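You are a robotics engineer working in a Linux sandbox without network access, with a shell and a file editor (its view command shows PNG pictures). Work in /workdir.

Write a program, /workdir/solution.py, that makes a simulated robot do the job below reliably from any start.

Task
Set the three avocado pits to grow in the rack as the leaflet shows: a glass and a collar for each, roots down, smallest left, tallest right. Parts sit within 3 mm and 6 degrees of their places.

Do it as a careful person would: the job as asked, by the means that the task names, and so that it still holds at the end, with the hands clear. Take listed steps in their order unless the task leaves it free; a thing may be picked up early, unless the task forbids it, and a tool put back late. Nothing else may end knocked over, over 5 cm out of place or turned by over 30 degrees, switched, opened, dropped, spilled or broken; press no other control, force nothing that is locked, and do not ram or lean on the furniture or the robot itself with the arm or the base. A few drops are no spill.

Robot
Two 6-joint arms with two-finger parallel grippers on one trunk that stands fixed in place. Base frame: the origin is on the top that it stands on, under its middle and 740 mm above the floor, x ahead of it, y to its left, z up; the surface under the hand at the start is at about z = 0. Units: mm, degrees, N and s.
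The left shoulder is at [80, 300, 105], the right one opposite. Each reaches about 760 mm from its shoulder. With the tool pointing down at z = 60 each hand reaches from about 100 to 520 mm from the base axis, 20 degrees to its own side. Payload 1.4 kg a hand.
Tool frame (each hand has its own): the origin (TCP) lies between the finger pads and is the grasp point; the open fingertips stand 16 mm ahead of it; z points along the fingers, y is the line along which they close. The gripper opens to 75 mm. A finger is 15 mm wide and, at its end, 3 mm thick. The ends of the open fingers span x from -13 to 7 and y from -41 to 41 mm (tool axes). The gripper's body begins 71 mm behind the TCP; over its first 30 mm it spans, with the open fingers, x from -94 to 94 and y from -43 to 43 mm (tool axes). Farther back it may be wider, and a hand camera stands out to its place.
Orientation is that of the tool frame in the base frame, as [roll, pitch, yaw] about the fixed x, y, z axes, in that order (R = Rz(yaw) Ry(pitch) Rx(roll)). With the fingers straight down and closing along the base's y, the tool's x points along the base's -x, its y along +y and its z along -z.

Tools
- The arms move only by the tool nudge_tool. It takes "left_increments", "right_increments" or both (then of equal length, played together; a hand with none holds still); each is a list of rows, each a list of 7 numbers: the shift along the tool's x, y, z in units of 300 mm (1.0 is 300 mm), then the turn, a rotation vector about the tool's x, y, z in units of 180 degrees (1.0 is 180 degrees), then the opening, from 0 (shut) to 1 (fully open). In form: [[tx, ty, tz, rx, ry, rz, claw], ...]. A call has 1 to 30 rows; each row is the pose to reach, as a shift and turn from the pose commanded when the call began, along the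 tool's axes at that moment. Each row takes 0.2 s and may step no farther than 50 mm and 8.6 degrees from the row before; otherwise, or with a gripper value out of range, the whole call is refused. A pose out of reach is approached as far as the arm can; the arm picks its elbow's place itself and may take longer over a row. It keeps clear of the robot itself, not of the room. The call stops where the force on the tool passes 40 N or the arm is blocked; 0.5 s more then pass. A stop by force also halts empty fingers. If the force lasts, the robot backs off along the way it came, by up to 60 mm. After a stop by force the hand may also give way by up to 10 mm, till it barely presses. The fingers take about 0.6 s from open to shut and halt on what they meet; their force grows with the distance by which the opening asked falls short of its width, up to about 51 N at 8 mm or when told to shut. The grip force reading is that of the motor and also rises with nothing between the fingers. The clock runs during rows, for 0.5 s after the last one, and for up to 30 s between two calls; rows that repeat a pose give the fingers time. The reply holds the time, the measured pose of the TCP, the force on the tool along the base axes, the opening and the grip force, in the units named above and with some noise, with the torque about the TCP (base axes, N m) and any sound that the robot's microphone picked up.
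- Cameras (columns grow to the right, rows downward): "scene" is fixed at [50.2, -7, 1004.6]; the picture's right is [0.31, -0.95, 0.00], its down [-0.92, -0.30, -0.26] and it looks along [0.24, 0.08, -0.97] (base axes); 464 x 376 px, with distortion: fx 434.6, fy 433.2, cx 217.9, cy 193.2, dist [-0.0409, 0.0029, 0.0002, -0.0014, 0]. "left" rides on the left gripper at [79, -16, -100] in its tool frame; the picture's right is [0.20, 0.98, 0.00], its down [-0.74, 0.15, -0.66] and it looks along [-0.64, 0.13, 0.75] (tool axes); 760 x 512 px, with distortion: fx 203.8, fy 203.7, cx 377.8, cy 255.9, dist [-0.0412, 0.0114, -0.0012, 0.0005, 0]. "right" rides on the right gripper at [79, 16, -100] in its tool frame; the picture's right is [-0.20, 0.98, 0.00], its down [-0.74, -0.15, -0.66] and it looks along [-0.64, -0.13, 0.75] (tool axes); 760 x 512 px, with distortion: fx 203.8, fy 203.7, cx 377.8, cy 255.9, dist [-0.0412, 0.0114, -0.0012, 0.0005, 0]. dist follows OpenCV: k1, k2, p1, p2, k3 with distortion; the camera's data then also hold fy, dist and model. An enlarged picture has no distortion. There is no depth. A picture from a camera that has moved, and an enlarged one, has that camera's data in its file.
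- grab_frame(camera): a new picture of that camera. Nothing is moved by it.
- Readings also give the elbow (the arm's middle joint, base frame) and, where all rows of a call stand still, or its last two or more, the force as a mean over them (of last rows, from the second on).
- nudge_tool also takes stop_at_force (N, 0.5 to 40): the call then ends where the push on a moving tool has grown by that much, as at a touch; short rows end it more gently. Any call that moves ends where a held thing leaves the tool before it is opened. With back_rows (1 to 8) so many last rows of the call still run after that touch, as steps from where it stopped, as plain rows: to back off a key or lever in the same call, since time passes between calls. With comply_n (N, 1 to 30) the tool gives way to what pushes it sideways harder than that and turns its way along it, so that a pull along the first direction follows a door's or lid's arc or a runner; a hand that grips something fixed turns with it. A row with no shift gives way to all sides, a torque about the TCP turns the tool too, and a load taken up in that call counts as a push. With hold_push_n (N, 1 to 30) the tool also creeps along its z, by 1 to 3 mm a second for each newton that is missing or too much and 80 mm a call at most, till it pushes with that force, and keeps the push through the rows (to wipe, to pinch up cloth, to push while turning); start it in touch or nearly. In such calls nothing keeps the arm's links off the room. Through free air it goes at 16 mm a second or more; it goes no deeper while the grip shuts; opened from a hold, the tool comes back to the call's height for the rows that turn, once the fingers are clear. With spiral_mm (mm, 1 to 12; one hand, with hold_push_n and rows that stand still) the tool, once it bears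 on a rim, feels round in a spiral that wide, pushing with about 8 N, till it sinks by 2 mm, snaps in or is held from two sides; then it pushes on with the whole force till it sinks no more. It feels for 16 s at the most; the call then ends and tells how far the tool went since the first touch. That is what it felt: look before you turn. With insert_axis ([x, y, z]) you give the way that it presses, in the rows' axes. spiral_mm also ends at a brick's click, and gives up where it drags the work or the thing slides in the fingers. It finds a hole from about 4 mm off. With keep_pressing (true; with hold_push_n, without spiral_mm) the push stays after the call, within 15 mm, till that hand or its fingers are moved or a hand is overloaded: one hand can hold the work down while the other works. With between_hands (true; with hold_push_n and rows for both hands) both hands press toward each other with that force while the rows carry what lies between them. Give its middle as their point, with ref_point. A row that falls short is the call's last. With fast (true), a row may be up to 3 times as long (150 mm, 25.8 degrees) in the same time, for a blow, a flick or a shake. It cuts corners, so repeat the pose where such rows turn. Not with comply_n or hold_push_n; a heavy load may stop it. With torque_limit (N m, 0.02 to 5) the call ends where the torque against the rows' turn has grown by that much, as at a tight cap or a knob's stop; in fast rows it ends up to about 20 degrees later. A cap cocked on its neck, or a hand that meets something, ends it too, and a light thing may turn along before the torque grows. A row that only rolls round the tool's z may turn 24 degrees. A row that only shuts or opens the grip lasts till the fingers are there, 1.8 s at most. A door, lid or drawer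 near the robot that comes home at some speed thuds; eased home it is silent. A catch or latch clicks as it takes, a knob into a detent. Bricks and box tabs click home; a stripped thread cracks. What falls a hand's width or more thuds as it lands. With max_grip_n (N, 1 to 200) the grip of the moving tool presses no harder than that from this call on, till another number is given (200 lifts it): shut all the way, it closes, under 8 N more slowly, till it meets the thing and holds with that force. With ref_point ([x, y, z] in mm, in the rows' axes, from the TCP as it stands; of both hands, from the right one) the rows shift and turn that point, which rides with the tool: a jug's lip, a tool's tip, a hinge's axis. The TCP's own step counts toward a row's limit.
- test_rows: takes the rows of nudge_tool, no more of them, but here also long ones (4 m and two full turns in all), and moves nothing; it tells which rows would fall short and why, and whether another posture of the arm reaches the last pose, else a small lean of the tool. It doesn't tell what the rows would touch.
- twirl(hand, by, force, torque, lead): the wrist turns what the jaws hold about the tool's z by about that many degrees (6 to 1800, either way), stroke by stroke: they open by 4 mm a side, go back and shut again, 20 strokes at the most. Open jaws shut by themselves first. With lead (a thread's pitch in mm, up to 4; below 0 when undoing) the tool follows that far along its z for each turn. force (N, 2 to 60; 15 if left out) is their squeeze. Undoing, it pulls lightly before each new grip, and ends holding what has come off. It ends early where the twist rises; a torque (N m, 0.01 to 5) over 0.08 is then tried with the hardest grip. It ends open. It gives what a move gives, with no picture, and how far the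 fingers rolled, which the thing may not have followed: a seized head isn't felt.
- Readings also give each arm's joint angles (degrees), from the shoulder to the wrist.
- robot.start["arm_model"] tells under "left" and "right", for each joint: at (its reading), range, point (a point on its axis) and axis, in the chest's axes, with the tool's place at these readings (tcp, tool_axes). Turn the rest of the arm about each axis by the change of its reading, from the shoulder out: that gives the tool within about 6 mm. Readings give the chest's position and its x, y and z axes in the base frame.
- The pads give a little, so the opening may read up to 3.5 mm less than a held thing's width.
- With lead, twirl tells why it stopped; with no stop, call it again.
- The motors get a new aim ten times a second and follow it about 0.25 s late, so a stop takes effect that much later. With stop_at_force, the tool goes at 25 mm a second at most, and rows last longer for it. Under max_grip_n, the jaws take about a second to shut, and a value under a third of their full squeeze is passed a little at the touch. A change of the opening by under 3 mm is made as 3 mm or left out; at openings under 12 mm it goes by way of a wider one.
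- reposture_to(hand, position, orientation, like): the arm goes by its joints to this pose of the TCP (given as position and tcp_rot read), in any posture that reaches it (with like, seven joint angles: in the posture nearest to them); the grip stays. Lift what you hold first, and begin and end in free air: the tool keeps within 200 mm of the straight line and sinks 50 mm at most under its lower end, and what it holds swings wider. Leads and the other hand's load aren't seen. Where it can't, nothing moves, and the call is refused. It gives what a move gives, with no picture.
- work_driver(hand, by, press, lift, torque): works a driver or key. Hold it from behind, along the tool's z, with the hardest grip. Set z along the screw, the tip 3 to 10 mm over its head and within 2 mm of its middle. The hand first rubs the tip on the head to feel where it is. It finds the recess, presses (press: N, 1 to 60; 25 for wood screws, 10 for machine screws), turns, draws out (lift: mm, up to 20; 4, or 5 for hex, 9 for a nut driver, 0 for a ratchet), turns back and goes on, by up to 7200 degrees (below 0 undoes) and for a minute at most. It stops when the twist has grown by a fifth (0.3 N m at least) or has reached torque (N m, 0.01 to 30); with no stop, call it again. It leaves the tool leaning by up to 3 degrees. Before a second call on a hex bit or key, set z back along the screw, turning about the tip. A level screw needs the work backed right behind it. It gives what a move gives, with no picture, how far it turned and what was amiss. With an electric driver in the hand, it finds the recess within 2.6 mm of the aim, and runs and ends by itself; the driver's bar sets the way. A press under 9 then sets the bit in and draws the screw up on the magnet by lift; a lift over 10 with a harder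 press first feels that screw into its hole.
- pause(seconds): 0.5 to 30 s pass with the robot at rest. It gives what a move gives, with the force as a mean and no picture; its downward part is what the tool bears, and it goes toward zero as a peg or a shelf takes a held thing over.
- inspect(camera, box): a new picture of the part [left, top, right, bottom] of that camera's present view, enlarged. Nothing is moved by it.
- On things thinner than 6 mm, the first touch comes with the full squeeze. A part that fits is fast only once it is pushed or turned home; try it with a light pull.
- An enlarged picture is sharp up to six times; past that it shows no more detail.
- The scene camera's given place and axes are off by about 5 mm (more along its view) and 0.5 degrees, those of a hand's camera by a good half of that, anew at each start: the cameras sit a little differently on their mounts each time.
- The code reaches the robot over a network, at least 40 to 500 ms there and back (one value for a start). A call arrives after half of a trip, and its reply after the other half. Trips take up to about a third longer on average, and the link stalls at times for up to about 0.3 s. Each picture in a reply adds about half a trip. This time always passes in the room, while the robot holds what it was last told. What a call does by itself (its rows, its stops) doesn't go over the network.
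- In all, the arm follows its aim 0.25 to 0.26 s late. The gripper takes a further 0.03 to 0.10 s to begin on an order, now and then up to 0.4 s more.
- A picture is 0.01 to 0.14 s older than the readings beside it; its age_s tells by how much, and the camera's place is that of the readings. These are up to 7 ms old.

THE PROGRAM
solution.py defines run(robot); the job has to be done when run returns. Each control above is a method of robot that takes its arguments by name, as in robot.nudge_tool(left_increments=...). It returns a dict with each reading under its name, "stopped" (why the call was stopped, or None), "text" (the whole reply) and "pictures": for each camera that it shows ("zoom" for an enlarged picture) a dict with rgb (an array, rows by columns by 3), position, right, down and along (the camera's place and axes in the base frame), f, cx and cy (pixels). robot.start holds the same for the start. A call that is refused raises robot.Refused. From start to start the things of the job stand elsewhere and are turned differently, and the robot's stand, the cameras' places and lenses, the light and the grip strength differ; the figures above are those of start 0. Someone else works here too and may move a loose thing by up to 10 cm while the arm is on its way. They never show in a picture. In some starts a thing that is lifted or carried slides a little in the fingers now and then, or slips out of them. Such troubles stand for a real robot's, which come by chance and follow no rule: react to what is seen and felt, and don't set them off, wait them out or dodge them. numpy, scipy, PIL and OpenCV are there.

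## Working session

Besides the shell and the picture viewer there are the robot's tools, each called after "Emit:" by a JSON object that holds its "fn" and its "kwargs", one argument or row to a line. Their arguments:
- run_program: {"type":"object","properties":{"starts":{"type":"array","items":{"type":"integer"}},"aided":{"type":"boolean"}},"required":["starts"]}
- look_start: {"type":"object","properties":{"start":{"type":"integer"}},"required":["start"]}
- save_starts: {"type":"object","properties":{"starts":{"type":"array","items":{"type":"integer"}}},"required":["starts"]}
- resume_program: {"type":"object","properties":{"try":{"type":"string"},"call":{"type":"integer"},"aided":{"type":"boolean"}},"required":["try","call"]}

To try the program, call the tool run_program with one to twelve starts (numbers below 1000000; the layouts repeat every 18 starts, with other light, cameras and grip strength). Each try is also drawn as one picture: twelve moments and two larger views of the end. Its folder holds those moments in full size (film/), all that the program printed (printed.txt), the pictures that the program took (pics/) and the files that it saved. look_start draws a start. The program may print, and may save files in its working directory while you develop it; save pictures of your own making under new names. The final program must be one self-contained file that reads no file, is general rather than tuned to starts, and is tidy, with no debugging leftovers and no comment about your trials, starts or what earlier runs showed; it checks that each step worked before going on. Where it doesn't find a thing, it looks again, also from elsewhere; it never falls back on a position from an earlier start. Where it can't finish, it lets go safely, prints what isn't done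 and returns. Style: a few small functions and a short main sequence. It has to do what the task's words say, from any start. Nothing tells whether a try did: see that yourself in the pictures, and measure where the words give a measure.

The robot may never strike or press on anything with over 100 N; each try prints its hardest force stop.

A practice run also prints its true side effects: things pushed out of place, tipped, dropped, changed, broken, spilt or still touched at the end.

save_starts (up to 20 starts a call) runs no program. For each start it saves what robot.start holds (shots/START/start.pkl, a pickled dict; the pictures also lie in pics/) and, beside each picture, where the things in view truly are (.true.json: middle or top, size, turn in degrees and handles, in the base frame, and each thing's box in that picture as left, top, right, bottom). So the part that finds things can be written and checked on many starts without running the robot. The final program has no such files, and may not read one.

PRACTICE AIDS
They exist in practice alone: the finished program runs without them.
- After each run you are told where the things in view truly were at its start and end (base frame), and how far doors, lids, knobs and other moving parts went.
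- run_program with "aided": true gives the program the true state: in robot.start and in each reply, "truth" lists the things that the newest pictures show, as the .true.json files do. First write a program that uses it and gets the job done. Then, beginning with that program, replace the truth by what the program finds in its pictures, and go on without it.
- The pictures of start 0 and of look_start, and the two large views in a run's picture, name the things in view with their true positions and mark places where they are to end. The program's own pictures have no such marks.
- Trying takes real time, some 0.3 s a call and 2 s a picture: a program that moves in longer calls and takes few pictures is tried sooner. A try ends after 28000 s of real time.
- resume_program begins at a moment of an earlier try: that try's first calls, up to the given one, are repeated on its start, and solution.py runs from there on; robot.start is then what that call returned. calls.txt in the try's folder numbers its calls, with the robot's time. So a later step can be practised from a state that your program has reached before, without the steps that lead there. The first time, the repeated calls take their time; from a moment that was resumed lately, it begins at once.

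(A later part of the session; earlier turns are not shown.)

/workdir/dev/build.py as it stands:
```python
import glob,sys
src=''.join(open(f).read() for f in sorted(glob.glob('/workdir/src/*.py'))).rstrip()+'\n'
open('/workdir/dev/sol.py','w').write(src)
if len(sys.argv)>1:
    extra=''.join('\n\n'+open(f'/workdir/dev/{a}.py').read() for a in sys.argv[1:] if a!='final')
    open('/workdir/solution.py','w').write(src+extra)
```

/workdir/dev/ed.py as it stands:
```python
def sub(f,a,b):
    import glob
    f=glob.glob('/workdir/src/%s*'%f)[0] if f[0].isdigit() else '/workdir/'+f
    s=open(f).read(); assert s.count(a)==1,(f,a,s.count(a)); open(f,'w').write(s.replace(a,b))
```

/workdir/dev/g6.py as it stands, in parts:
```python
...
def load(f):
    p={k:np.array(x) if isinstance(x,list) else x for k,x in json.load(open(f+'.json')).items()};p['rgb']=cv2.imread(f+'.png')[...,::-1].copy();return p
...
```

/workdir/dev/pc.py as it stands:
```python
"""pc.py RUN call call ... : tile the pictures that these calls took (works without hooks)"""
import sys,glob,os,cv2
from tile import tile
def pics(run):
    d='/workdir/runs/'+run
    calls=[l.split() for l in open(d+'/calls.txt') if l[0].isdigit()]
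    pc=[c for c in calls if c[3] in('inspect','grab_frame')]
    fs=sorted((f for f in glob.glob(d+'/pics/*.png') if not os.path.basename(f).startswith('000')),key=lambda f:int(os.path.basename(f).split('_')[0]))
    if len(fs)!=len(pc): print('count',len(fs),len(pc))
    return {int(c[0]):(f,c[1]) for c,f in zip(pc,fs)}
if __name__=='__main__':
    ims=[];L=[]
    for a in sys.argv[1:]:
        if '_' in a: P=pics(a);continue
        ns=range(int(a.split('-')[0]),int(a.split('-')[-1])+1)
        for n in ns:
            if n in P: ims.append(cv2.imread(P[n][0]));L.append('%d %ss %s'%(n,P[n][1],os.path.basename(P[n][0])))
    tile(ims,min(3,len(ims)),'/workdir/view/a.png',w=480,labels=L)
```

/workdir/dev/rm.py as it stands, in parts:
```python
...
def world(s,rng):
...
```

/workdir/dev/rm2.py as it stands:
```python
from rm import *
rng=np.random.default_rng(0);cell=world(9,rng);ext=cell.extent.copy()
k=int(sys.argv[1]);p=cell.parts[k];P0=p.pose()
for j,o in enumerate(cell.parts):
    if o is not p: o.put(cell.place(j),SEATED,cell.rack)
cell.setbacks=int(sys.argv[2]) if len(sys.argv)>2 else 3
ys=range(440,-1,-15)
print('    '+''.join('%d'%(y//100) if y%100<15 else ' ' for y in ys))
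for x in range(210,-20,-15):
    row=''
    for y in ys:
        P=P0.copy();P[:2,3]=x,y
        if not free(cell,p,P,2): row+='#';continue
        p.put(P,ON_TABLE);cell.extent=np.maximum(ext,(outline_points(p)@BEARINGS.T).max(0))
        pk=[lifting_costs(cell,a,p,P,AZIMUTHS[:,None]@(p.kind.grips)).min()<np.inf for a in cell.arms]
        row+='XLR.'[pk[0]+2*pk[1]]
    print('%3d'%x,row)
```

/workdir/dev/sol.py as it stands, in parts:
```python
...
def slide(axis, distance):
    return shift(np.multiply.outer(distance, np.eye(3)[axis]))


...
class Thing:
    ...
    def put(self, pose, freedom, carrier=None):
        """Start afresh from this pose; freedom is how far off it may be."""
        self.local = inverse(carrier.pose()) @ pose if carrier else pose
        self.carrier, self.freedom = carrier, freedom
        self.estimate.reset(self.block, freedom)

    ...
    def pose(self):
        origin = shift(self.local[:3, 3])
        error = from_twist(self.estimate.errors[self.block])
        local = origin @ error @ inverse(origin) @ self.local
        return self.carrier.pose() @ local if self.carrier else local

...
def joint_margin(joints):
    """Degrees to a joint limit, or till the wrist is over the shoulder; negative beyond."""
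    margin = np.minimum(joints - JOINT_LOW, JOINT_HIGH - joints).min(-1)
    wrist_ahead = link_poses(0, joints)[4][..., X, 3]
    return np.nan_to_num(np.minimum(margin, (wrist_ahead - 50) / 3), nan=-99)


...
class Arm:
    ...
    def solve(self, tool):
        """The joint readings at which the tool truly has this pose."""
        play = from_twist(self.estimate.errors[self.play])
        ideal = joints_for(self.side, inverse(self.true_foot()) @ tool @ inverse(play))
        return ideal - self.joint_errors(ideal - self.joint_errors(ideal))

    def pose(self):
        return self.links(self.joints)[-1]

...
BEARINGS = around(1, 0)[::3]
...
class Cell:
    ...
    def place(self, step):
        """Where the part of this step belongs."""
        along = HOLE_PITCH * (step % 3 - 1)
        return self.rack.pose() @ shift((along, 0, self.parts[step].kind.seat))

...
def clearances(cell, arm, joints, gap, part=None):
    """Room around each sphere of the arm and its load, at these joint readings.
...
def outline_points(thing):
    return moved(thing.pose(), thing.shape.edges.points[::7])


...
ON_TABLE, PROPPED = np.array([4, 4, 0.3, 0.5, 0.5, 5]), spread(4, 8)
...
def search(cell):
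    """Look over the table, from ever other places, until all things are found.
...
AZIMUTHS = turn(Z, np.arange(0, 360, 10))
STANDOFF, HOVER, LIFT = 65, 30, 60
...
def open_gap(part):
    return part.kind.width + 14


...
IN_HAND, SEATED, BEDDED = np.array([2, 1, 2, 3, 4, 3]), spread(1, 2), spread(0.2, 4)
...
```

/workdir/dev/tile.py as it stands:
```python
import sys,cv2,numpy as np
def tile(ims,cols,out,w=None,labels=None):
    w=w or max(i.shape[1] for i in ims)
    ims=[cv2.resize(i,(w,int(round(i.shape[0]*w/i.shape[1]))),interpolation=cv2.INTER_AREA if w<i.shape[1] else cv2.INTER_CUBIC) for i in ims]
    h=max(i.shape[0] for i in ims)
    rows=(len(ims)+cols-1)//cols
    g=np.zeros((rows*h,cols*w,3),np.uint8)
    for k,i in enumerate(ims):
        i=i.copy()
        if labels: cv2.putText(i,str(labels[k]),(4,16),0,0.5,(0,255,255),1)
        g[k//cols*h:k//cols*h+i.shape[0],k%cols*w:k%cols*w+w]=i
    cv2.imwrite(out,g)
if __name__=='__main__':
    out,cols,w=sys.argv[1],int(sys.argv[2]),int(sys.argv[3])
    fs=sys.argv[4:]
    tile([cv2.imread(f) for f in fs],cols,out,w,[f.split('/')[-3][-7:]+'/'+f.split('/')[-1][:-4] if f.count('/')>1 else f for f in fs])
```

View /workdir/view/a.png

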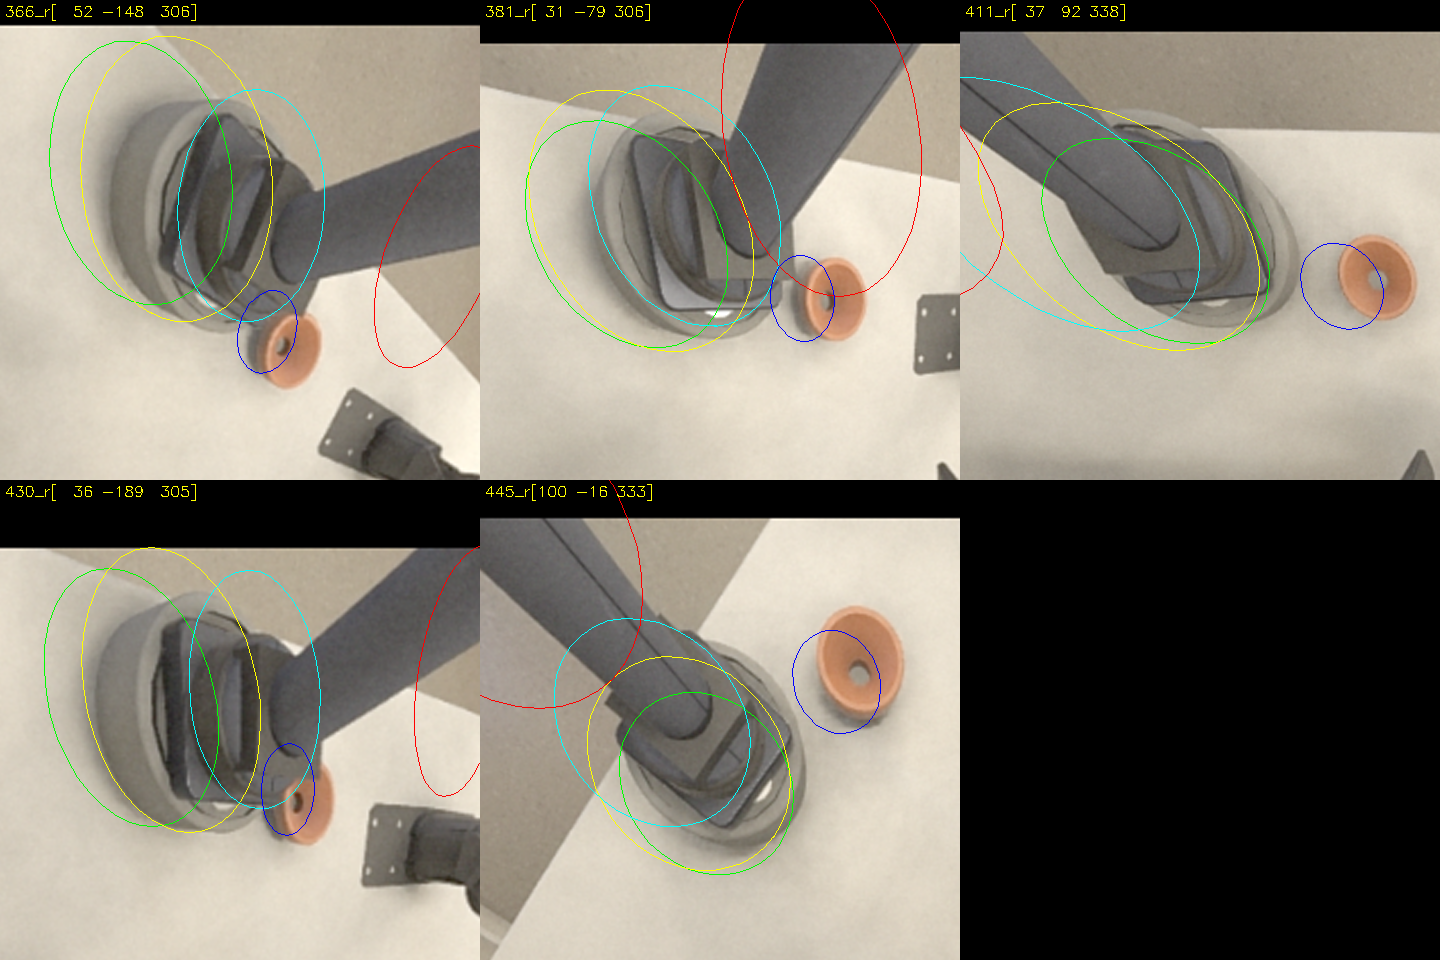

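```bash
cd /workdir/dev; python3 - <<'E'
from ed import sub
sub('50','np.where(points[..., Z] < 130, 55, 30)','np.interp(points[..., Z], (55, 115), (54, 28))')
E
python3 build.py
cat > rm3.py <<'E'
from rm import *
np.set_printoptions(precision=1)
rng=np.random.default_rng(0);cell=world(9,rng);ext=cell.extent.copy()
k=int(sys.argv[1]);p=cell.parts[k];P0=p.pose()
for j,o in enumerate(cell.parts):
    if o is not p: o.put(cell.place(j),SEATED,cell.rack)
arm=cell.arms[0]
for xy in eval(sys.argv[2]):
    P=P0.copy();P[:2,3]=xy;p.put(P,ON_TABLE);cell.extent=np.maximum(ext,(outline_points(p)@BEARINGS.T).max(0));print(xy)
    G=p.kind.grips if len(sys.argv)<4 else eval(sys.argv[3])
    for gi,g in enumerate(G):
        tools=P@AZIMUTHS@g;T=np.array([tools@slide(Z,-s) for s in np.linspace(0,STANDOFF,5)]+[slide(Z,LIFT)@tools]);q=arm.solve(T);m=joint_margin(q).min(0)
        c=np.nan_to_num(clearances(cell,arm,q,open_gap(p),p),nan=-99).min(0);r=c.min(-1);b=np.argmax(np.minimum(m-2,r+3))
        print('   grip',gi,'az',b*10,'margin %.1f room %.1f ball %d'%(m[b],r[b],c[b].argmin()),q[0,b].round())
E
python3 rm3.py 3 '[(30,99),(15,100),(150,300),(140,270),(150,250)]'
```

```text
(30, 99)
   grip 0 az 250 margin 21.9 room -11.6 ball 14 [ 98. -17. 142.  39.  87. -11.]
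   grip 1 az 170 margin 9.3 room 0.1 ball 50 [  90.   -8.  136.   57.   66. -101.]
   grip 2 az 0 margin 17.6 room -15.3 ball 13 [ 93. -11. 138.  54.  98.  93.]
   grip 3 az 20 margin 10.9 room 5.9 ball 18 [ 87. -14. 141.  53.  90. 107.]
   grip 4 az 190 margin 17.9 room 3.1 ball 52 [ 83. -13. 141.  50.  58. -87.]
   grip 5 az 210 margin 21.8 room 3.3 ball 15 [ 77. -23. 150.  39.  52. -68.]
(15, 100)
   grip 0 az 260 margin 17.0 room -15.0 ball 14 [103. -17. 142.  39.  91.   3.]
   grip 1 az 270 margin 12.5 room -1.5 ball 84 [105. -25. 149.  33.  96.  14.]
   grip 2 az 160 margin 12.3 room -20.4 ball 13 [108. -11. 137.  54.  82. -92.]
   grip 3 az 20 margin 6.3 room 3.7 ball 45 [ 92. -15. 141.  53.  90. 112.]
   grip 4 az 200 margin 24.2 room 0.3 ball 62 [ 88. -19. 145.  43.  60. -69.]
   grip 5 az 200 margin 21.8 room 3.3 ball 18 [ 81. -19. 147.  42.  51. -76.]
(150, 300)
   grip 0 az 30 margin 6.6 room -29.6 ball 66 [  2. -51. 156.  61.  98.  31.]
   grip 1 az 20 margin -3.0 room -36.8 ball 66 [ 10. -63. 159.  63. 102.  28.]
   grip 2 az 30 margin 11.2 room -18.1 ball 84 [ -5. -41. 153.  60.  93.  25.]
   grip 3 az 40 margin 11.1 room -12.1 ball 58 [-12. -31. 151.  61.  90.  28.]
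   grip 4 az 100 margin -26.4 room -39.3 ball 60 [ 28. -26. 150.  77. 115. 133.]
   grip 5 az 90 margin -31.9 room -38.5 ball 60 [ 41. -20. 150.  79. 119. 138.]
(140, 270)
   grip 0 az 0 margin 4.4 room -31.0 ball 81 [ 22. -53. 157.  62.  96.  22.]
   grip 1 az 0 margin -4.1 room -40.4 ball 66 [ 32. -64. 159.  65. 102.  29.]
   grip 2 az 10 margin 10.3 room -20.5 ball 66 [ 15. -42. 154.  61.  93.  25.]
   grip 3 az 20 margin 10.3 room -16.3 ball 58 [  8. -33. 151.  61.  90.  28.]
   grip 4 az 80 margin -27.8 room -43.5 ball 60 [ 50. -27. 151.  78. 114. 135.]
   grip 5 az 70 margin -33.4 room -42.6 ball 60 [ 62. -21. 151.  79. 118. 140.]
(150, 250)
   grip 0 az 0 margin 10.8 room -17.7 ball 58 [ 31. -47. 155.  58.  98.  30.]
   grip 1 az 240 margin -4.1 room -26.6 ball 55 [  12.  -34.  151.   70.   67. -109.]
   grip 2 az 10 margin 13.0 room -11.8 ball 58 [ 24. -37. 152.  58.  94.  33.]
   grip 3 az 10 margin 12.9 room -2.3 ball 84 [ 18. -28. 149.  59.  90.  28.]
   grip 4 az 60 margin -17.0 room -27.2 ball 60 [ 57. -27. 151.  73. 118. 121.]
   grip 5 az 50 margin -24.1 room -27.8 ball 60 [ 70. -23. 151.  75. 124. 127.]
```

```bash
cd /workdir/dev; python3 rm3.py 3 '[(150,300),(140,270),(135,300),(135,350)]' 'grips_at(18,[-8,-16,-24,-32],(-2,0,4))'; python3 rm3.py 7 '[(150,290),(135,270)]' | awk '$6>-3 && $8>-15 || NF<3'
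```

```text
(150, 300)
   grip 0 az 40 margin 10.7 room -8.0 ball 42 [-17. -22. 148.  61.  87.  23.]
   grip 1 az 30 margin 9.3 room -14.0 ball 62 [-15. -11. 144.  63.  86.  15.]
   grip 2 az 300 margin 7.8 room -15.6 ball 39 [ 33.  -6. 144.  64. 101. -25.]
   grip 3 az 10 margin 4.7 room -14.9 ball 84 [ -6.   9. 135.  68.  88.   4.]
(140, 270)
   grip 0 az 20 margin 10.2 room -12.4 ball 42 [  3. -23. 149.  62.  87.  23.]
   grip 1 az 20 margin 8.9 room -10.1 ball 36 [  0. -13. 145.  63.  85.  19.]
   grip 2 az 10 margin 7.1 room -6.7 ball 84 [  4.  -2. 141.  65.  85.  12.]
   grip 3 az 10 margin 5.1 room -5.8 ball 84 [  2.   7. 138.  67.  84.  10.]
(135, 300)
   grip 0 az 40 margin 9.0 room -20.9 ball 42 [-19. -26. 150.  63.  87.  21.]
   grip 1 az 30 margin 8.0 room -17.6 ball 84 [-16. -14. 146.  64.  86.  13.]
   grip 2 az 20 margin 6.5 room -21.0 ball 84 [-12.  -4. 142.  65.  87.   8.]
   grip 3 az 20 margin 4.7 room -21.8 ball 62 [-13.   6. 139.  67.  86.   6.]
(135, 350)
   grip 0 az 340 margin 10.2 room -18.2 ball 84 [-11. -24. 149.  62.  94. -31.]
   grip 1 az 340 margin 9.2 room -16.9 ball 84 [ -7. -14. 146.  62.  97. -26.]
   grip 2 az 340 margin 7.7 room -17.2 ball 84 [ -4.  -5. 143.  64. 100. -22.]
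   grip 3 az 330 margin 6.4 room -15.3 ball 33 [  4.   2. 142.  65. 103. -22.]
(150, 290)
   grip 0 az 330 margin -0.1 room -8.1 ball 29 [ 42.   1. 140.  72.  91. -68.]
   grip 1 az 330 margin -0.7 room -7.6 ball 23 [ 35.  -1. 140.  73.  88. -73.]
   grip 2 az 330 margin 0.4 room -8.5 ball 29 [ 48.   6. 140.  71.  95. -62.]
   grip 3 az 330 margin -1.5 room -7.4 ball 17 [ 28.  -4. 139.  74.  84. -80.]
   grip 4 az 320 margin -2.1 room -13.6 ball 62 [ 51.  18. 136.  75.  96. -64.]
   grip 5 az 150 margin -0.9 room -6.9 ball 18 [ -2.  -3. 138.  73.  99.  74.]
   grip 6 az 340 margin -1.7 room -8.8 ball 29 [ 10. -16. 143.  74.  77. -96.]
   grip 7 az 150 margin -2.7 room -7.2 ball 18 [ 13.  -4. 139.  75. 107.  87.]
   grip 8 az 150 margin -0.4 room -5.7 ball 18 [-15.   3. 137.  73.  92.  63.]
   grip 14 az 150 margin 1.5 room -4.7 ball 18 [  1.   2. 136.  71.  98.  52.]
   grip 15 az 330 margin -1.2 room -6.8 ball 15 [ 10.   1. 136.  74.  78. -70.]
   grip 18 az 150 margin 0.1 room -3.7 ball 18 [ 14.   0. 137.  72. 106.  63.]
   grip 20 az 150 margin 1.8 room -5.7 ball 62 [-12.   7. 135.  71.  90.  41.]
   grip 21 az 340 margin -2.7 room -7.1 ball 27 [ -6.  -5. 139.  75.  69. -87.]
(135, 270)
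   grip 2 az 330 margin 0.2 room -14.0 ball 21 [ 55.   7. 138.  72.  91. -57.]
   grip 4 az 320 margin -2.5 room -14.1 ball 17 [ 57.  19. 134.  76.  91. -60.]
   grip 20 az 140 margin -1.0 room -14.4 ball 18 [ -5.  14. 135.  74.  89.  49.]
```

```bash
cd /workdir/dev; python3 - <<'E'
from ed import sub
sub('50','[16, 24, 8, 0, 32, 40]','[16, 24, 8, 0, 32, 40, -8, -24]')
sub('70','np.mgrid[20:720:6,','np.mgrid[-16:720:6,')
E
python3 build.py; export OMP_NUM_THREADS=1 OPENBLAS_NUM_THREADS=1; (python3 rm2.py 3 > /tmp/r1 & python3 rm2.py 7 > /tmp/r2; wait); paste /tmp/r1 /tmp/r2; grep -rh "fell short" ../runs/*/printed.txt | grep -v "left the tool" | sed 's/[0-9]\+/N/g' | sort | uniq -c | cut -c1-250
```

```text
      4      3      2     1      0	      4      3      2     1      0
210 LLLLLLLLLLLL..................	210 LLLLLLLLLLLLL.................
195 LLLLLLLLLLLLLL................	195 LLLLLLLLLLLL..................
180 LLLLLLLLLLLLLL................	180 LLLLLLLLLLLL..................
165 LLLLLLLLLLLLLLL...............	165 LLLLLLLLLLLLL.................
150 LLLLLLXXXXXLLLLL..............	150 LLLLLLLLLXXXLLL...............
135 LLLLXXXXXXXXXLLLL.............	135 LLLLXXLLXXXXXXXXR.............
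120 LLL##############.............	120 LLXXXXXXXXXXXXXXXX............
105 LX################............	105 ##################............
 90 L#################............	 90 ###################...........
 75 L#################R.........##	 75 ####################..........
 60 L#################X.......####	 60 ####################.....#####
 45 X#################X......#####	 45 ####################....######
 30 X#################X......#####	 30 X###################...#######
 15 LX################XL....R#####	 15 XX##################L..#######
  0 XXX##############XLL...L######	  0 XXXXXXXXXXXXXXXXXXXLL..#######
-15 XX################LL...LX#####	-15 ##################LLL.XL######
      1 Setback: the left arm fell short: None.
     53 Setback: the left arm fell short: dropped.
      3 Setback: the right arm fell short: None.
     56 Setback: the right arm fell short: dropped.
      8 Setback: the right arm fell short: right hand out of reach, approached as far as the arm can.
      1 Setback: the right arm fell short: something is in the way.
      1 Setback: the right arm fell short: stopped in row N (right hand): the arm was blocked (hand on something outside); the commanded pose is now the measured one.
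      5 Setback: the right arm fell short: stopped in row N (right hand): the force on the tool passed its limit at N N (the readings are from after the stop); the commanded pose is now the measured one.
```

```bash
cd /workdir; awk '$1>=420{printf "%s%s ", $1, substr($4,1,1)}' runs/050_start30013/calls.txt; sed -n 1,161p src/60_look.py
```

```text
420n 421i 422i 423i 424n 425i 426i 427i 428i 429i 430i 431n 432i 433n 434n 435n 436n 437n 438n 439n 440i 441i 442n 443n 444i 445i 446i 447i 448i 449n 450i 451i 452i 453n 454n 455n 456i 457i 458i 459n 460n 461n 462n 463n 464i 465i 466i 467i 468i 469i 470n 471i 472i 473i 474n 475n 476i 477i 478n 479i 480i 481n 482n 483i 484n 485n 486n 487n 488i 489i 490n 491n 492i 493i 494i 495i 496i 497i 498n 499n 500i 501i 502i 503n 504n 505i 506i 507i 508n 509n 510n 511n 512n 513i 514i 515i 516i 517i 518i 519n 520i 521i 522i 523n 524n 525i 526i 527n 528i 529i 530n 531i 532n 533n 534n 535n 536n 537n 538i 539i 540n 541n 542i 543i 544i 545i 546i 547i 548n 549n 550i 551i 552i 553n 554n 555n 556n 557n 558i 559i 560i 561n 562n 563n 564n 565n 566n 567n 568n 569n 570n 571n 572n 573n 574i 575i 576i 577n 578i 579i 580i 581n 582i 583i 584i 585n 586n 587i 588i 589n 590i 591i 592n 593i 594n 595n 596n 597n 598n 599n 600i 601i 602n 603n 604i 605i 606i 607i 608i 609n 610i 611i 612i 613n 614n 615n 616i 617i 618i 619n 620n 621n 622n 623n 624i 625i 626i 627n 628n 629n 630n 631i 632i 633i 634i 635i 636i 637i # ---------------------------------------------------------------------- looking

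def meets(thing, points, rays):
    pose = thing.pose()
    return ray_hits(thing.shape.distance, moved(inverse(pose), points),
                    unit(rays) @ pose[:3, :3], length(rays))


def hidden_from(cell, eye, points, but=None, arms=None):
    """Which points an arm or a thing keeps an eye from seeing."""
    rays = eye - points
    hidden = ray_hits(trunk_distance, points, unit(rays), 0.8 * length(rays))
    for thing in cell.things(but):
        if thing.shape.colour != GLASS or but:
            hidden |= meets(thing, points, rays)
    for arm, joints in arms or [(arm, arm.joints) for arm in cell.arms]:
        centres, radii = arm.balls(joints, arm.felt_gap)
        apart = length(centres - eye)
        along = np.clip(unit(-rays) @ (centres - eye).T, 0, length(rays)[:, None])
        misses = length(eye - along[..., None] * unit(rays)[:, None] - centres)
        hidden |= ((misses < radii * (1.1 + radii / 200) + 2) & (apart > radii + 25)).any(1)
    return hidden


def hidden_in(cell, camera, but=None):
    """Tests points in a camera's frame: are they hidden, and is a brown thing behind them?"""
    pose = camera.pose()

    def test(seen):
        points, backed = moved(pose, seen), np.zeros(len(seen), bool)
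        for thing in cell.things(but):
            if thing.shape.colour in (WOOD, CLAY, SEED):
                backed |= meets(thing, points, 400 * unit(points - pose[:3, 3]))
        return hidden_from(cell, pose[:3, 3], points, but), backed
    return test


def outline_points(thing):
    return moved(thing.pose(), thing.shape.edges.points[::7])


def close_picture(cell, camera, points, margin):
    """An enlarged picture of these points with so many mm around them, if they show."""
    view, seen = camera.view, moved(inverse(camera.pose()), points)
    seen = seen[view.contains(view.project(seen))]
    if not len(seen):
        return None
    pixels = view.project(seen)
    half = np.ptp(pixels, axis=0) / 2 + margin * view.focal / np.median(seen[:, Z])
    half = view.size * np.clip(np.max(half / view.size), 1 / 12, 1 / 2)
    middle = np.clip((pixels.min(0) + pixels.max(0)) / 2, half, view.size - half)
    box = np.rint(np.r_[middle - half, middle + half]).astype(int).tolist()
    return Picture(cell.robot.inspect(camera=camera.name, box=box)["pictures"]["zoom"], camera)


def observe(cell, picture, thing):
    """Correct the estimate by how a thing shows; tells whether its outline was found.

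    The answer is None where too little of the thing is in sight.
    """
    if not picture:
        return None
    camera, estimate = picture.camera, cell.estimate
    block = np.union1d(camera.blocks(), thing.blocks())

    def seen_pose():
        return inverse(camera.pose()) @ thing.pose()

    hidden = hidden_in(cell, camera, thing)
    jacobian = estimate.jacobian(seen_pose, block)
    expected = 2 * estimate.spread_of(jacobian) + np.diag(spread(1, 0.5) ** 2)
    slack = jacobian[:, thing.block] * thing.freedom
    fit = fit_outline(picture, thing.shape, seen_pose(), expected, hidden)
    for size in (1, 6):
        if fit.count and fit.share < 0.85:
            prior = expected + size * slack @ slack.T
            looser = fit_outline(picture, thing.shape, seen_pose(), prior, hidden)
            fit = looser if looser.share > fit.share + 0.05 + 12 / fit.count else fit
    found = bool(fit.share > (0.78 if thing is cell.rack else 0.62))
    if found:
        measured = seen_pose() @ from_twist(fit.offset)
        noise = fit.noise + np.diag(spread(0.1, 0.1) ** 2)
        if estimate.surprise(jacobian, fit.offset, noise) > 25:
            estimate.loosen(thing.block, thing.freedom / 2)
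            if camera.carrier:
                estimate.loosen(camera.carrier.play, 2 * Arm.PLAY)
        noise *= max(1, estimate.surprise(jacobian, fit.offset, noise) / 12)
        estimate.update(seen_pose, block, measured, noise)
    return found if found or fit.count > 50 else None


def look(cell, camera, things, margin=15):
    """Observe these things in one enlarged picture; tells for each whether it was seen."""
    picture = close_picture(cell, camera, np.vstack([outline_points(t) for t in things]), margin)
    return [observe(cell, picture, thing) for thing in things]


def cameras_of(cell):
    return [arm.camera for arm in cell.arms] + [cell.scene]


def look_all_round(cell, things):
    """Look with every camera; tells for each thing whether most that could saw it."""
    answers = zip(*[look(cell, camera, things) for camera in cameras_of(cell)])
    return [seen.count(True) >= seen.count(False) if set(seen) != {None} else None
            for seen in answers]


def keep_track(cell):
    """Make sure that nothing on the table or on top of the glasses has been moved."""
    tops = [part for step, part in cell.placed.items() if step >= 3 and step + 3 not in cell.placed]
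    things = [thing for thing in cell.things(but=cell.leaflet) if not thing.carrier] + tops
    seen = dict(zip(things, look(cell, cell.scene, things)))
    if len(tops) > 1 and all(seen[part] for part in tops):
        seen[cell.rack] = True
    for thing in things:
        if not seen[thing] and look_all_round(cell, [thing]) == [False]:
            cell.lose(thing)
            raise Setback(f"the {thing.name} isn't where it was")


def viewpoint(arm, target, distance, slant):
    """The point so far over a target, on a line that slants toward the arm's foot."""
    x, y = arm.foot[:2, 3] - target[:2]
    return target + distance * (turn(Z, np.degrees(np.arctan2(y, x))) @ turn(Y, slant))[:3, Z]


def random_postures(cell):
    low, high = (-70, -50, 35, -75, 30, -100), (90, 60, 160, 80, 150, 100)
    return cell.random.uniform(low, high, (30000, 6))


def go_and_face(cell, arm, points, eye, keep_off=()):
    """Bring an arm's camera near this eye point if it can, with a free sight of these points.

    keep_off lists postures that the other arm is going to take.
    """
    other = cell.other(arm)
    postures = np.vstack([arm.joints, random_postures(cell)])
    cameras = arm.links(postures)[-1] @ arm.camera.local
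    aimed = unit(moved(inverse(cameras), [points.mean(0)])[:, 0]) @ (0, -0.4, 0.92) > 0.95
    postures, eyes = postures[aimed], cameras[aimed, :3, 3]
    room = clearances(cell, arm, postures, arm.felt_gap).min(-1)
    centres, radii = arm.balls(postures, arm.felt_gap)
    for joints in keep_off:
        apart = ball_distance(centres, *other.balls(joints, FULL_GAP)) - radii
        room = np.fmin(room, apart.min(-1) - 20)
    way = length(postures - arm.joints)
    costs = length(eyes - eye) + 0.4 * way + 40 * (way > 0)
    free = np.flatnonzero((room > 35) & (joint_margin(postures) > 5))
    nearest = sorted(free, key=costs.item)[:40]
    for index in nearest:
        arms = [(arm, postures[index]), (other, other.joints)]
        costs[index] += 600 * hidden_from(cell, eyes[index], points, arms=arms).mean()
    for index in sorted(nearest, key=costs.item)[:4]:
        with suppress(Blocked):
            if way[index]:
                travel(cell, arm, postures[index])
            return
```

```bash
cd /workdir/dev; python3 pc.py 050_start30013 456-457 465 505-506 514 558-559 611
```

```text
(no output)
```

View /workdir/view/a.png

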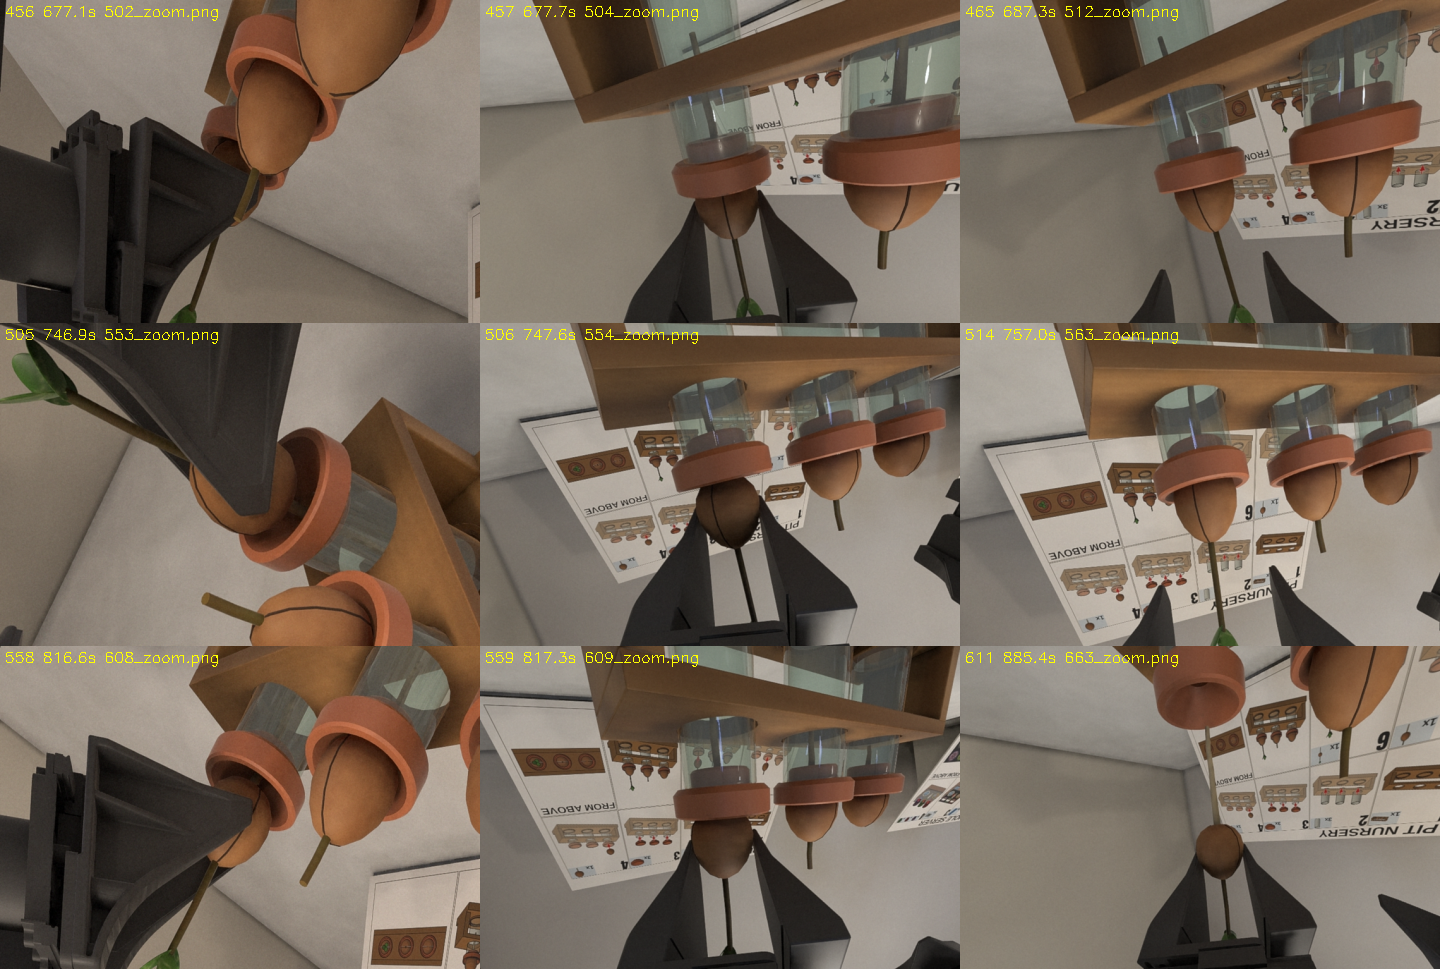

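```bash
cd /workdir; grep -n "TRUTH\|truth" dev/hooks.py | head; grep -h -m2 -i "truth" runs/049_start204/log.txt | cut -c1-300; sed -n 1,30p dev/br.py
```

```text
4:_LOG = open('log.txt', 'w'); _N = [0]; _TRUTH = {}; _T0 = _time.time(); _CELL = []; _SIM = [0]
15:        s.r = r; s.start = r.start; s.Refused = r.Refused; s.truth = r.start.get('truth')
22:                s.truth = reply.get('truth')
24:                _pk.dump(dict(state=_state(_CELL[0]), data=data, cam=kw['camera'], truth=s.truth), open('st/%03d.pkl' % _N[0], 'wb'))
26:                odd = {k: v for k, v in reply.items() if v is not None and 'joints allow' not in k and not k.startswith(('left_', 'right_', 'chest', 'text', 'time_s', 'pictures', 'truth'))}
42:def truth_of(cell, thing):
44:    ts = [t for t in cell.robot.truth or [] if thing.name.split()[0] in t['name']]
52:    log('   #%d' % _N[0], picture.camera.name[0], thing.name + (str(cell.parts.index(thing)) if thing in cell.parts else ''), 'share', ['%.2f' % t[0].share for t in _FITS], 'n', f.count, 'off', f.offset, truth_of(cell, thing))
83:    if part.known: e = inverse(cell.place(step)) @ part.pose(); log('CHECK #%d' % _N[0], part.name, r, e[:3, 3], truth_of(cell, part) or 'tilt %.1f' % tilt(e))
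89:    if robot.start.get('truth') is not None:
import glob,pickle,os,numpy as np
for d in sorted(glob.glob('/workdir/runs/*')):
    if not os.path.exists(d+'/log.txt'): continue
    L=open(d+'/log.txt').read().split('\n')
    idx=[i for i,l in enumerate(L) if 'crash' in l]
    if not idx: continue
    i=idx[0]; n=int(L[i].split('#')[1].split()[0]); print('=====',d[-14:],n)
    for l in [l for l in L[:i+2] if ' at [' in l or 'crash' in l][-5:]: print('  ',l[14:170])
    for k in range(n-1,n-40,-1):
        f=d+'/st/%03d.pkl'%k
        if os.path.exists(f):
            t=pickle.load(open(f,'rb')).get('truth')
            if t and sum('collar' in x['name'] for x in t)==3:
                print('  ',k,' | '.join('%s %d,%d,%d y%d t%d'%(x['name'][:6],*x['centre'],x['yaw'],x['tilt']) for x in sorted(t,key=lambda x:x['centre'][0]+x['centre'][1]*.3) if any(k in x['name'] for k in ('glass','collar','rack','avoc')) and abs(x['centre'][2])>30)); break
    for k in range(n+1,n+60):
        f=d+'/st/%03d.pkl'%k
        if os.path.exists(f):
            t=pickle.load(open(f,'rb')).get('truth')
            if t and sum('glass' in x['name'] for x in t)==3:
                print('  ',k,' | '.join('%s %d,%d,%d y%d t%d'%(x['name'][:6],*x['centre'],x['yaw'],x['tilt']) for x in sorted(t,key=lambda x:x['centre'][0]+x['centre'][1]*.3) if any(k in x['name'] for k in ('glass','collar','rack','avoc')) and abs(x['centre'][2])>30)); break
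```

```bash
cd /workdir; python3 - <<'E'
import glob,pickle,os,re
for d in sorted(glob.glob('runs/049*')):
    last={}
    for l in open(d+'/log.txt'):
        m=re.search(r'DROP #(\d+) \S+ (\w+)',l)
        if m: last[m[2]]=int(m[1])
    out={k:[] for k in last}
    for f in sorted(glob.glob(d+'/st/*.pkl'),key=lambda f:int(os.path.basename(f)[:-4])):
        n=int(os.path.basename(f)[:-4]);T=pickle.load(open(f,'rb')).get('truth') or []
        for k in last:
            for t in T:
                if t['name'].startswith(k) and n>=last[k] and (not out[k] or out[k][-1]!=t['tilt']): out[k].append(t['tilt'])
    print(d,out)
E
```

```text
Traceback (most recent call last):
  File "<stdin>", line 8, in <module>
  File "<stdin>", line 8, in <lambda>
ValueError: invalid literal for int() with base 10: 'start'
```

```bash
cd /workdir; python3 - <<'E'
import glob,pickle,os,re
for d in sorted(glob.glob('runs/049*')):
    last={}
    for l in open(d+'/log.txt'):
        m=re.search(r'DROP #(\d+) \S+ (\w+)',l)
        if m: last[m[2]]=int(m[1])
    out={k:[] for k in last}
    for f in sorted(glob.glob(d+'/st/[0-9]*.pkl'),key=lambda f:int(os.path.basename(f)[:-4])):
        n=int(os.path.basename(f)[:-4]);T=pickle.load(open(f,'rb')).get('truth') or []
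        for k in last:
            for t in T:
                if t['name'].startswith(k) and n>=last[k] and (not out[k] or out[k][-1]!=t['tilt']): out[k].append(t['tilt'])
    print(d,out)
E
```

```text
runs/049_start204 {'spli': [1, 2], 'budd': [2], 'leaf': [2]}Traceback (most recent call last):
  File "<stdin>", line 8, in <module>
  File "<stdin>", line 8, in <lambda>
ValueError: invalid literal for int() with base 10: '1067_setback'
```

```bash
cd /workdir; python3 - <<'E'
import glob,pickle,os,re
for d in sorted(glob.glob('runs/049*')):
    last={}
    for l in open(d+'/log.txt'):
        m=re.search(r'DROP #(\d+) \S+ (\w+)',l)
        if m: last[m[2]]=int(m[1])
    out={k:[] for k in last}
    for n in sorted(int(f[:-4]) for f in os.listdir(d+'/st') if f[:-4].isdigit()):
        T=pickle.load(open(d+'/st/%03d.pkl'%n,'rb')).get('truth') or []
        for k in last:
            for t in T:
                if t['name'].startswith(k) and n>=last[k] and (not out[k] or out[k][-1]!=t['tilt']): out[k].append(t['tilt'])
    print(d,out)
E
```

```text
runs/049_start204 {'spli': [1, 2], 'budd': [2], 'leaf': [2]}
runs/049_start205 {'spli': [1], 'budd': [1], 'leaf': [0]}
runs/049_start206 {'spli': [3], 'budd': [2], 'leaf': [1]}
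runs/049_start207 {'spli': [1, 2, 1, 90, 118]}
runs/049_start208 {'spli': [1], 'budd': [2], 'leaf': [0]}
runs/049_start209 {'spli': [2]}
```

```bash
cd /workdir; python3 dev/build.py final; cp solution.py dev/final_c.py; python3 -c "import solution"; awk 'length>100' solution.py; diff dev/final_b.py solution.py
```

```text
759c759
<     grips = grips_at(18, [16, 24, 8, 0, 32, 40], (-2, 0, 4))
---
>     grips = grips_at(18, [16, 24, 8, 0, 32, 40, -8, -24], (-2, 0, 4))
841c841
<     trunk = length(points[..., :2]) - np.where(points[..., Z] < 130, 55, 30)
---
>     trunk = length(points[..., :2]) - np.interp(points[..., Z], (55, 115), (54, 28))
1160c1160
< TABLE = np.mgrid[20:720:6, -750:750:6, 0:1].reshape(3, -1).T.astype(float)
---
> TABLE = np.mgrid[-16:720:6, -750:750:6, 0:1].reshape(3, -1).T.astype(float)
```

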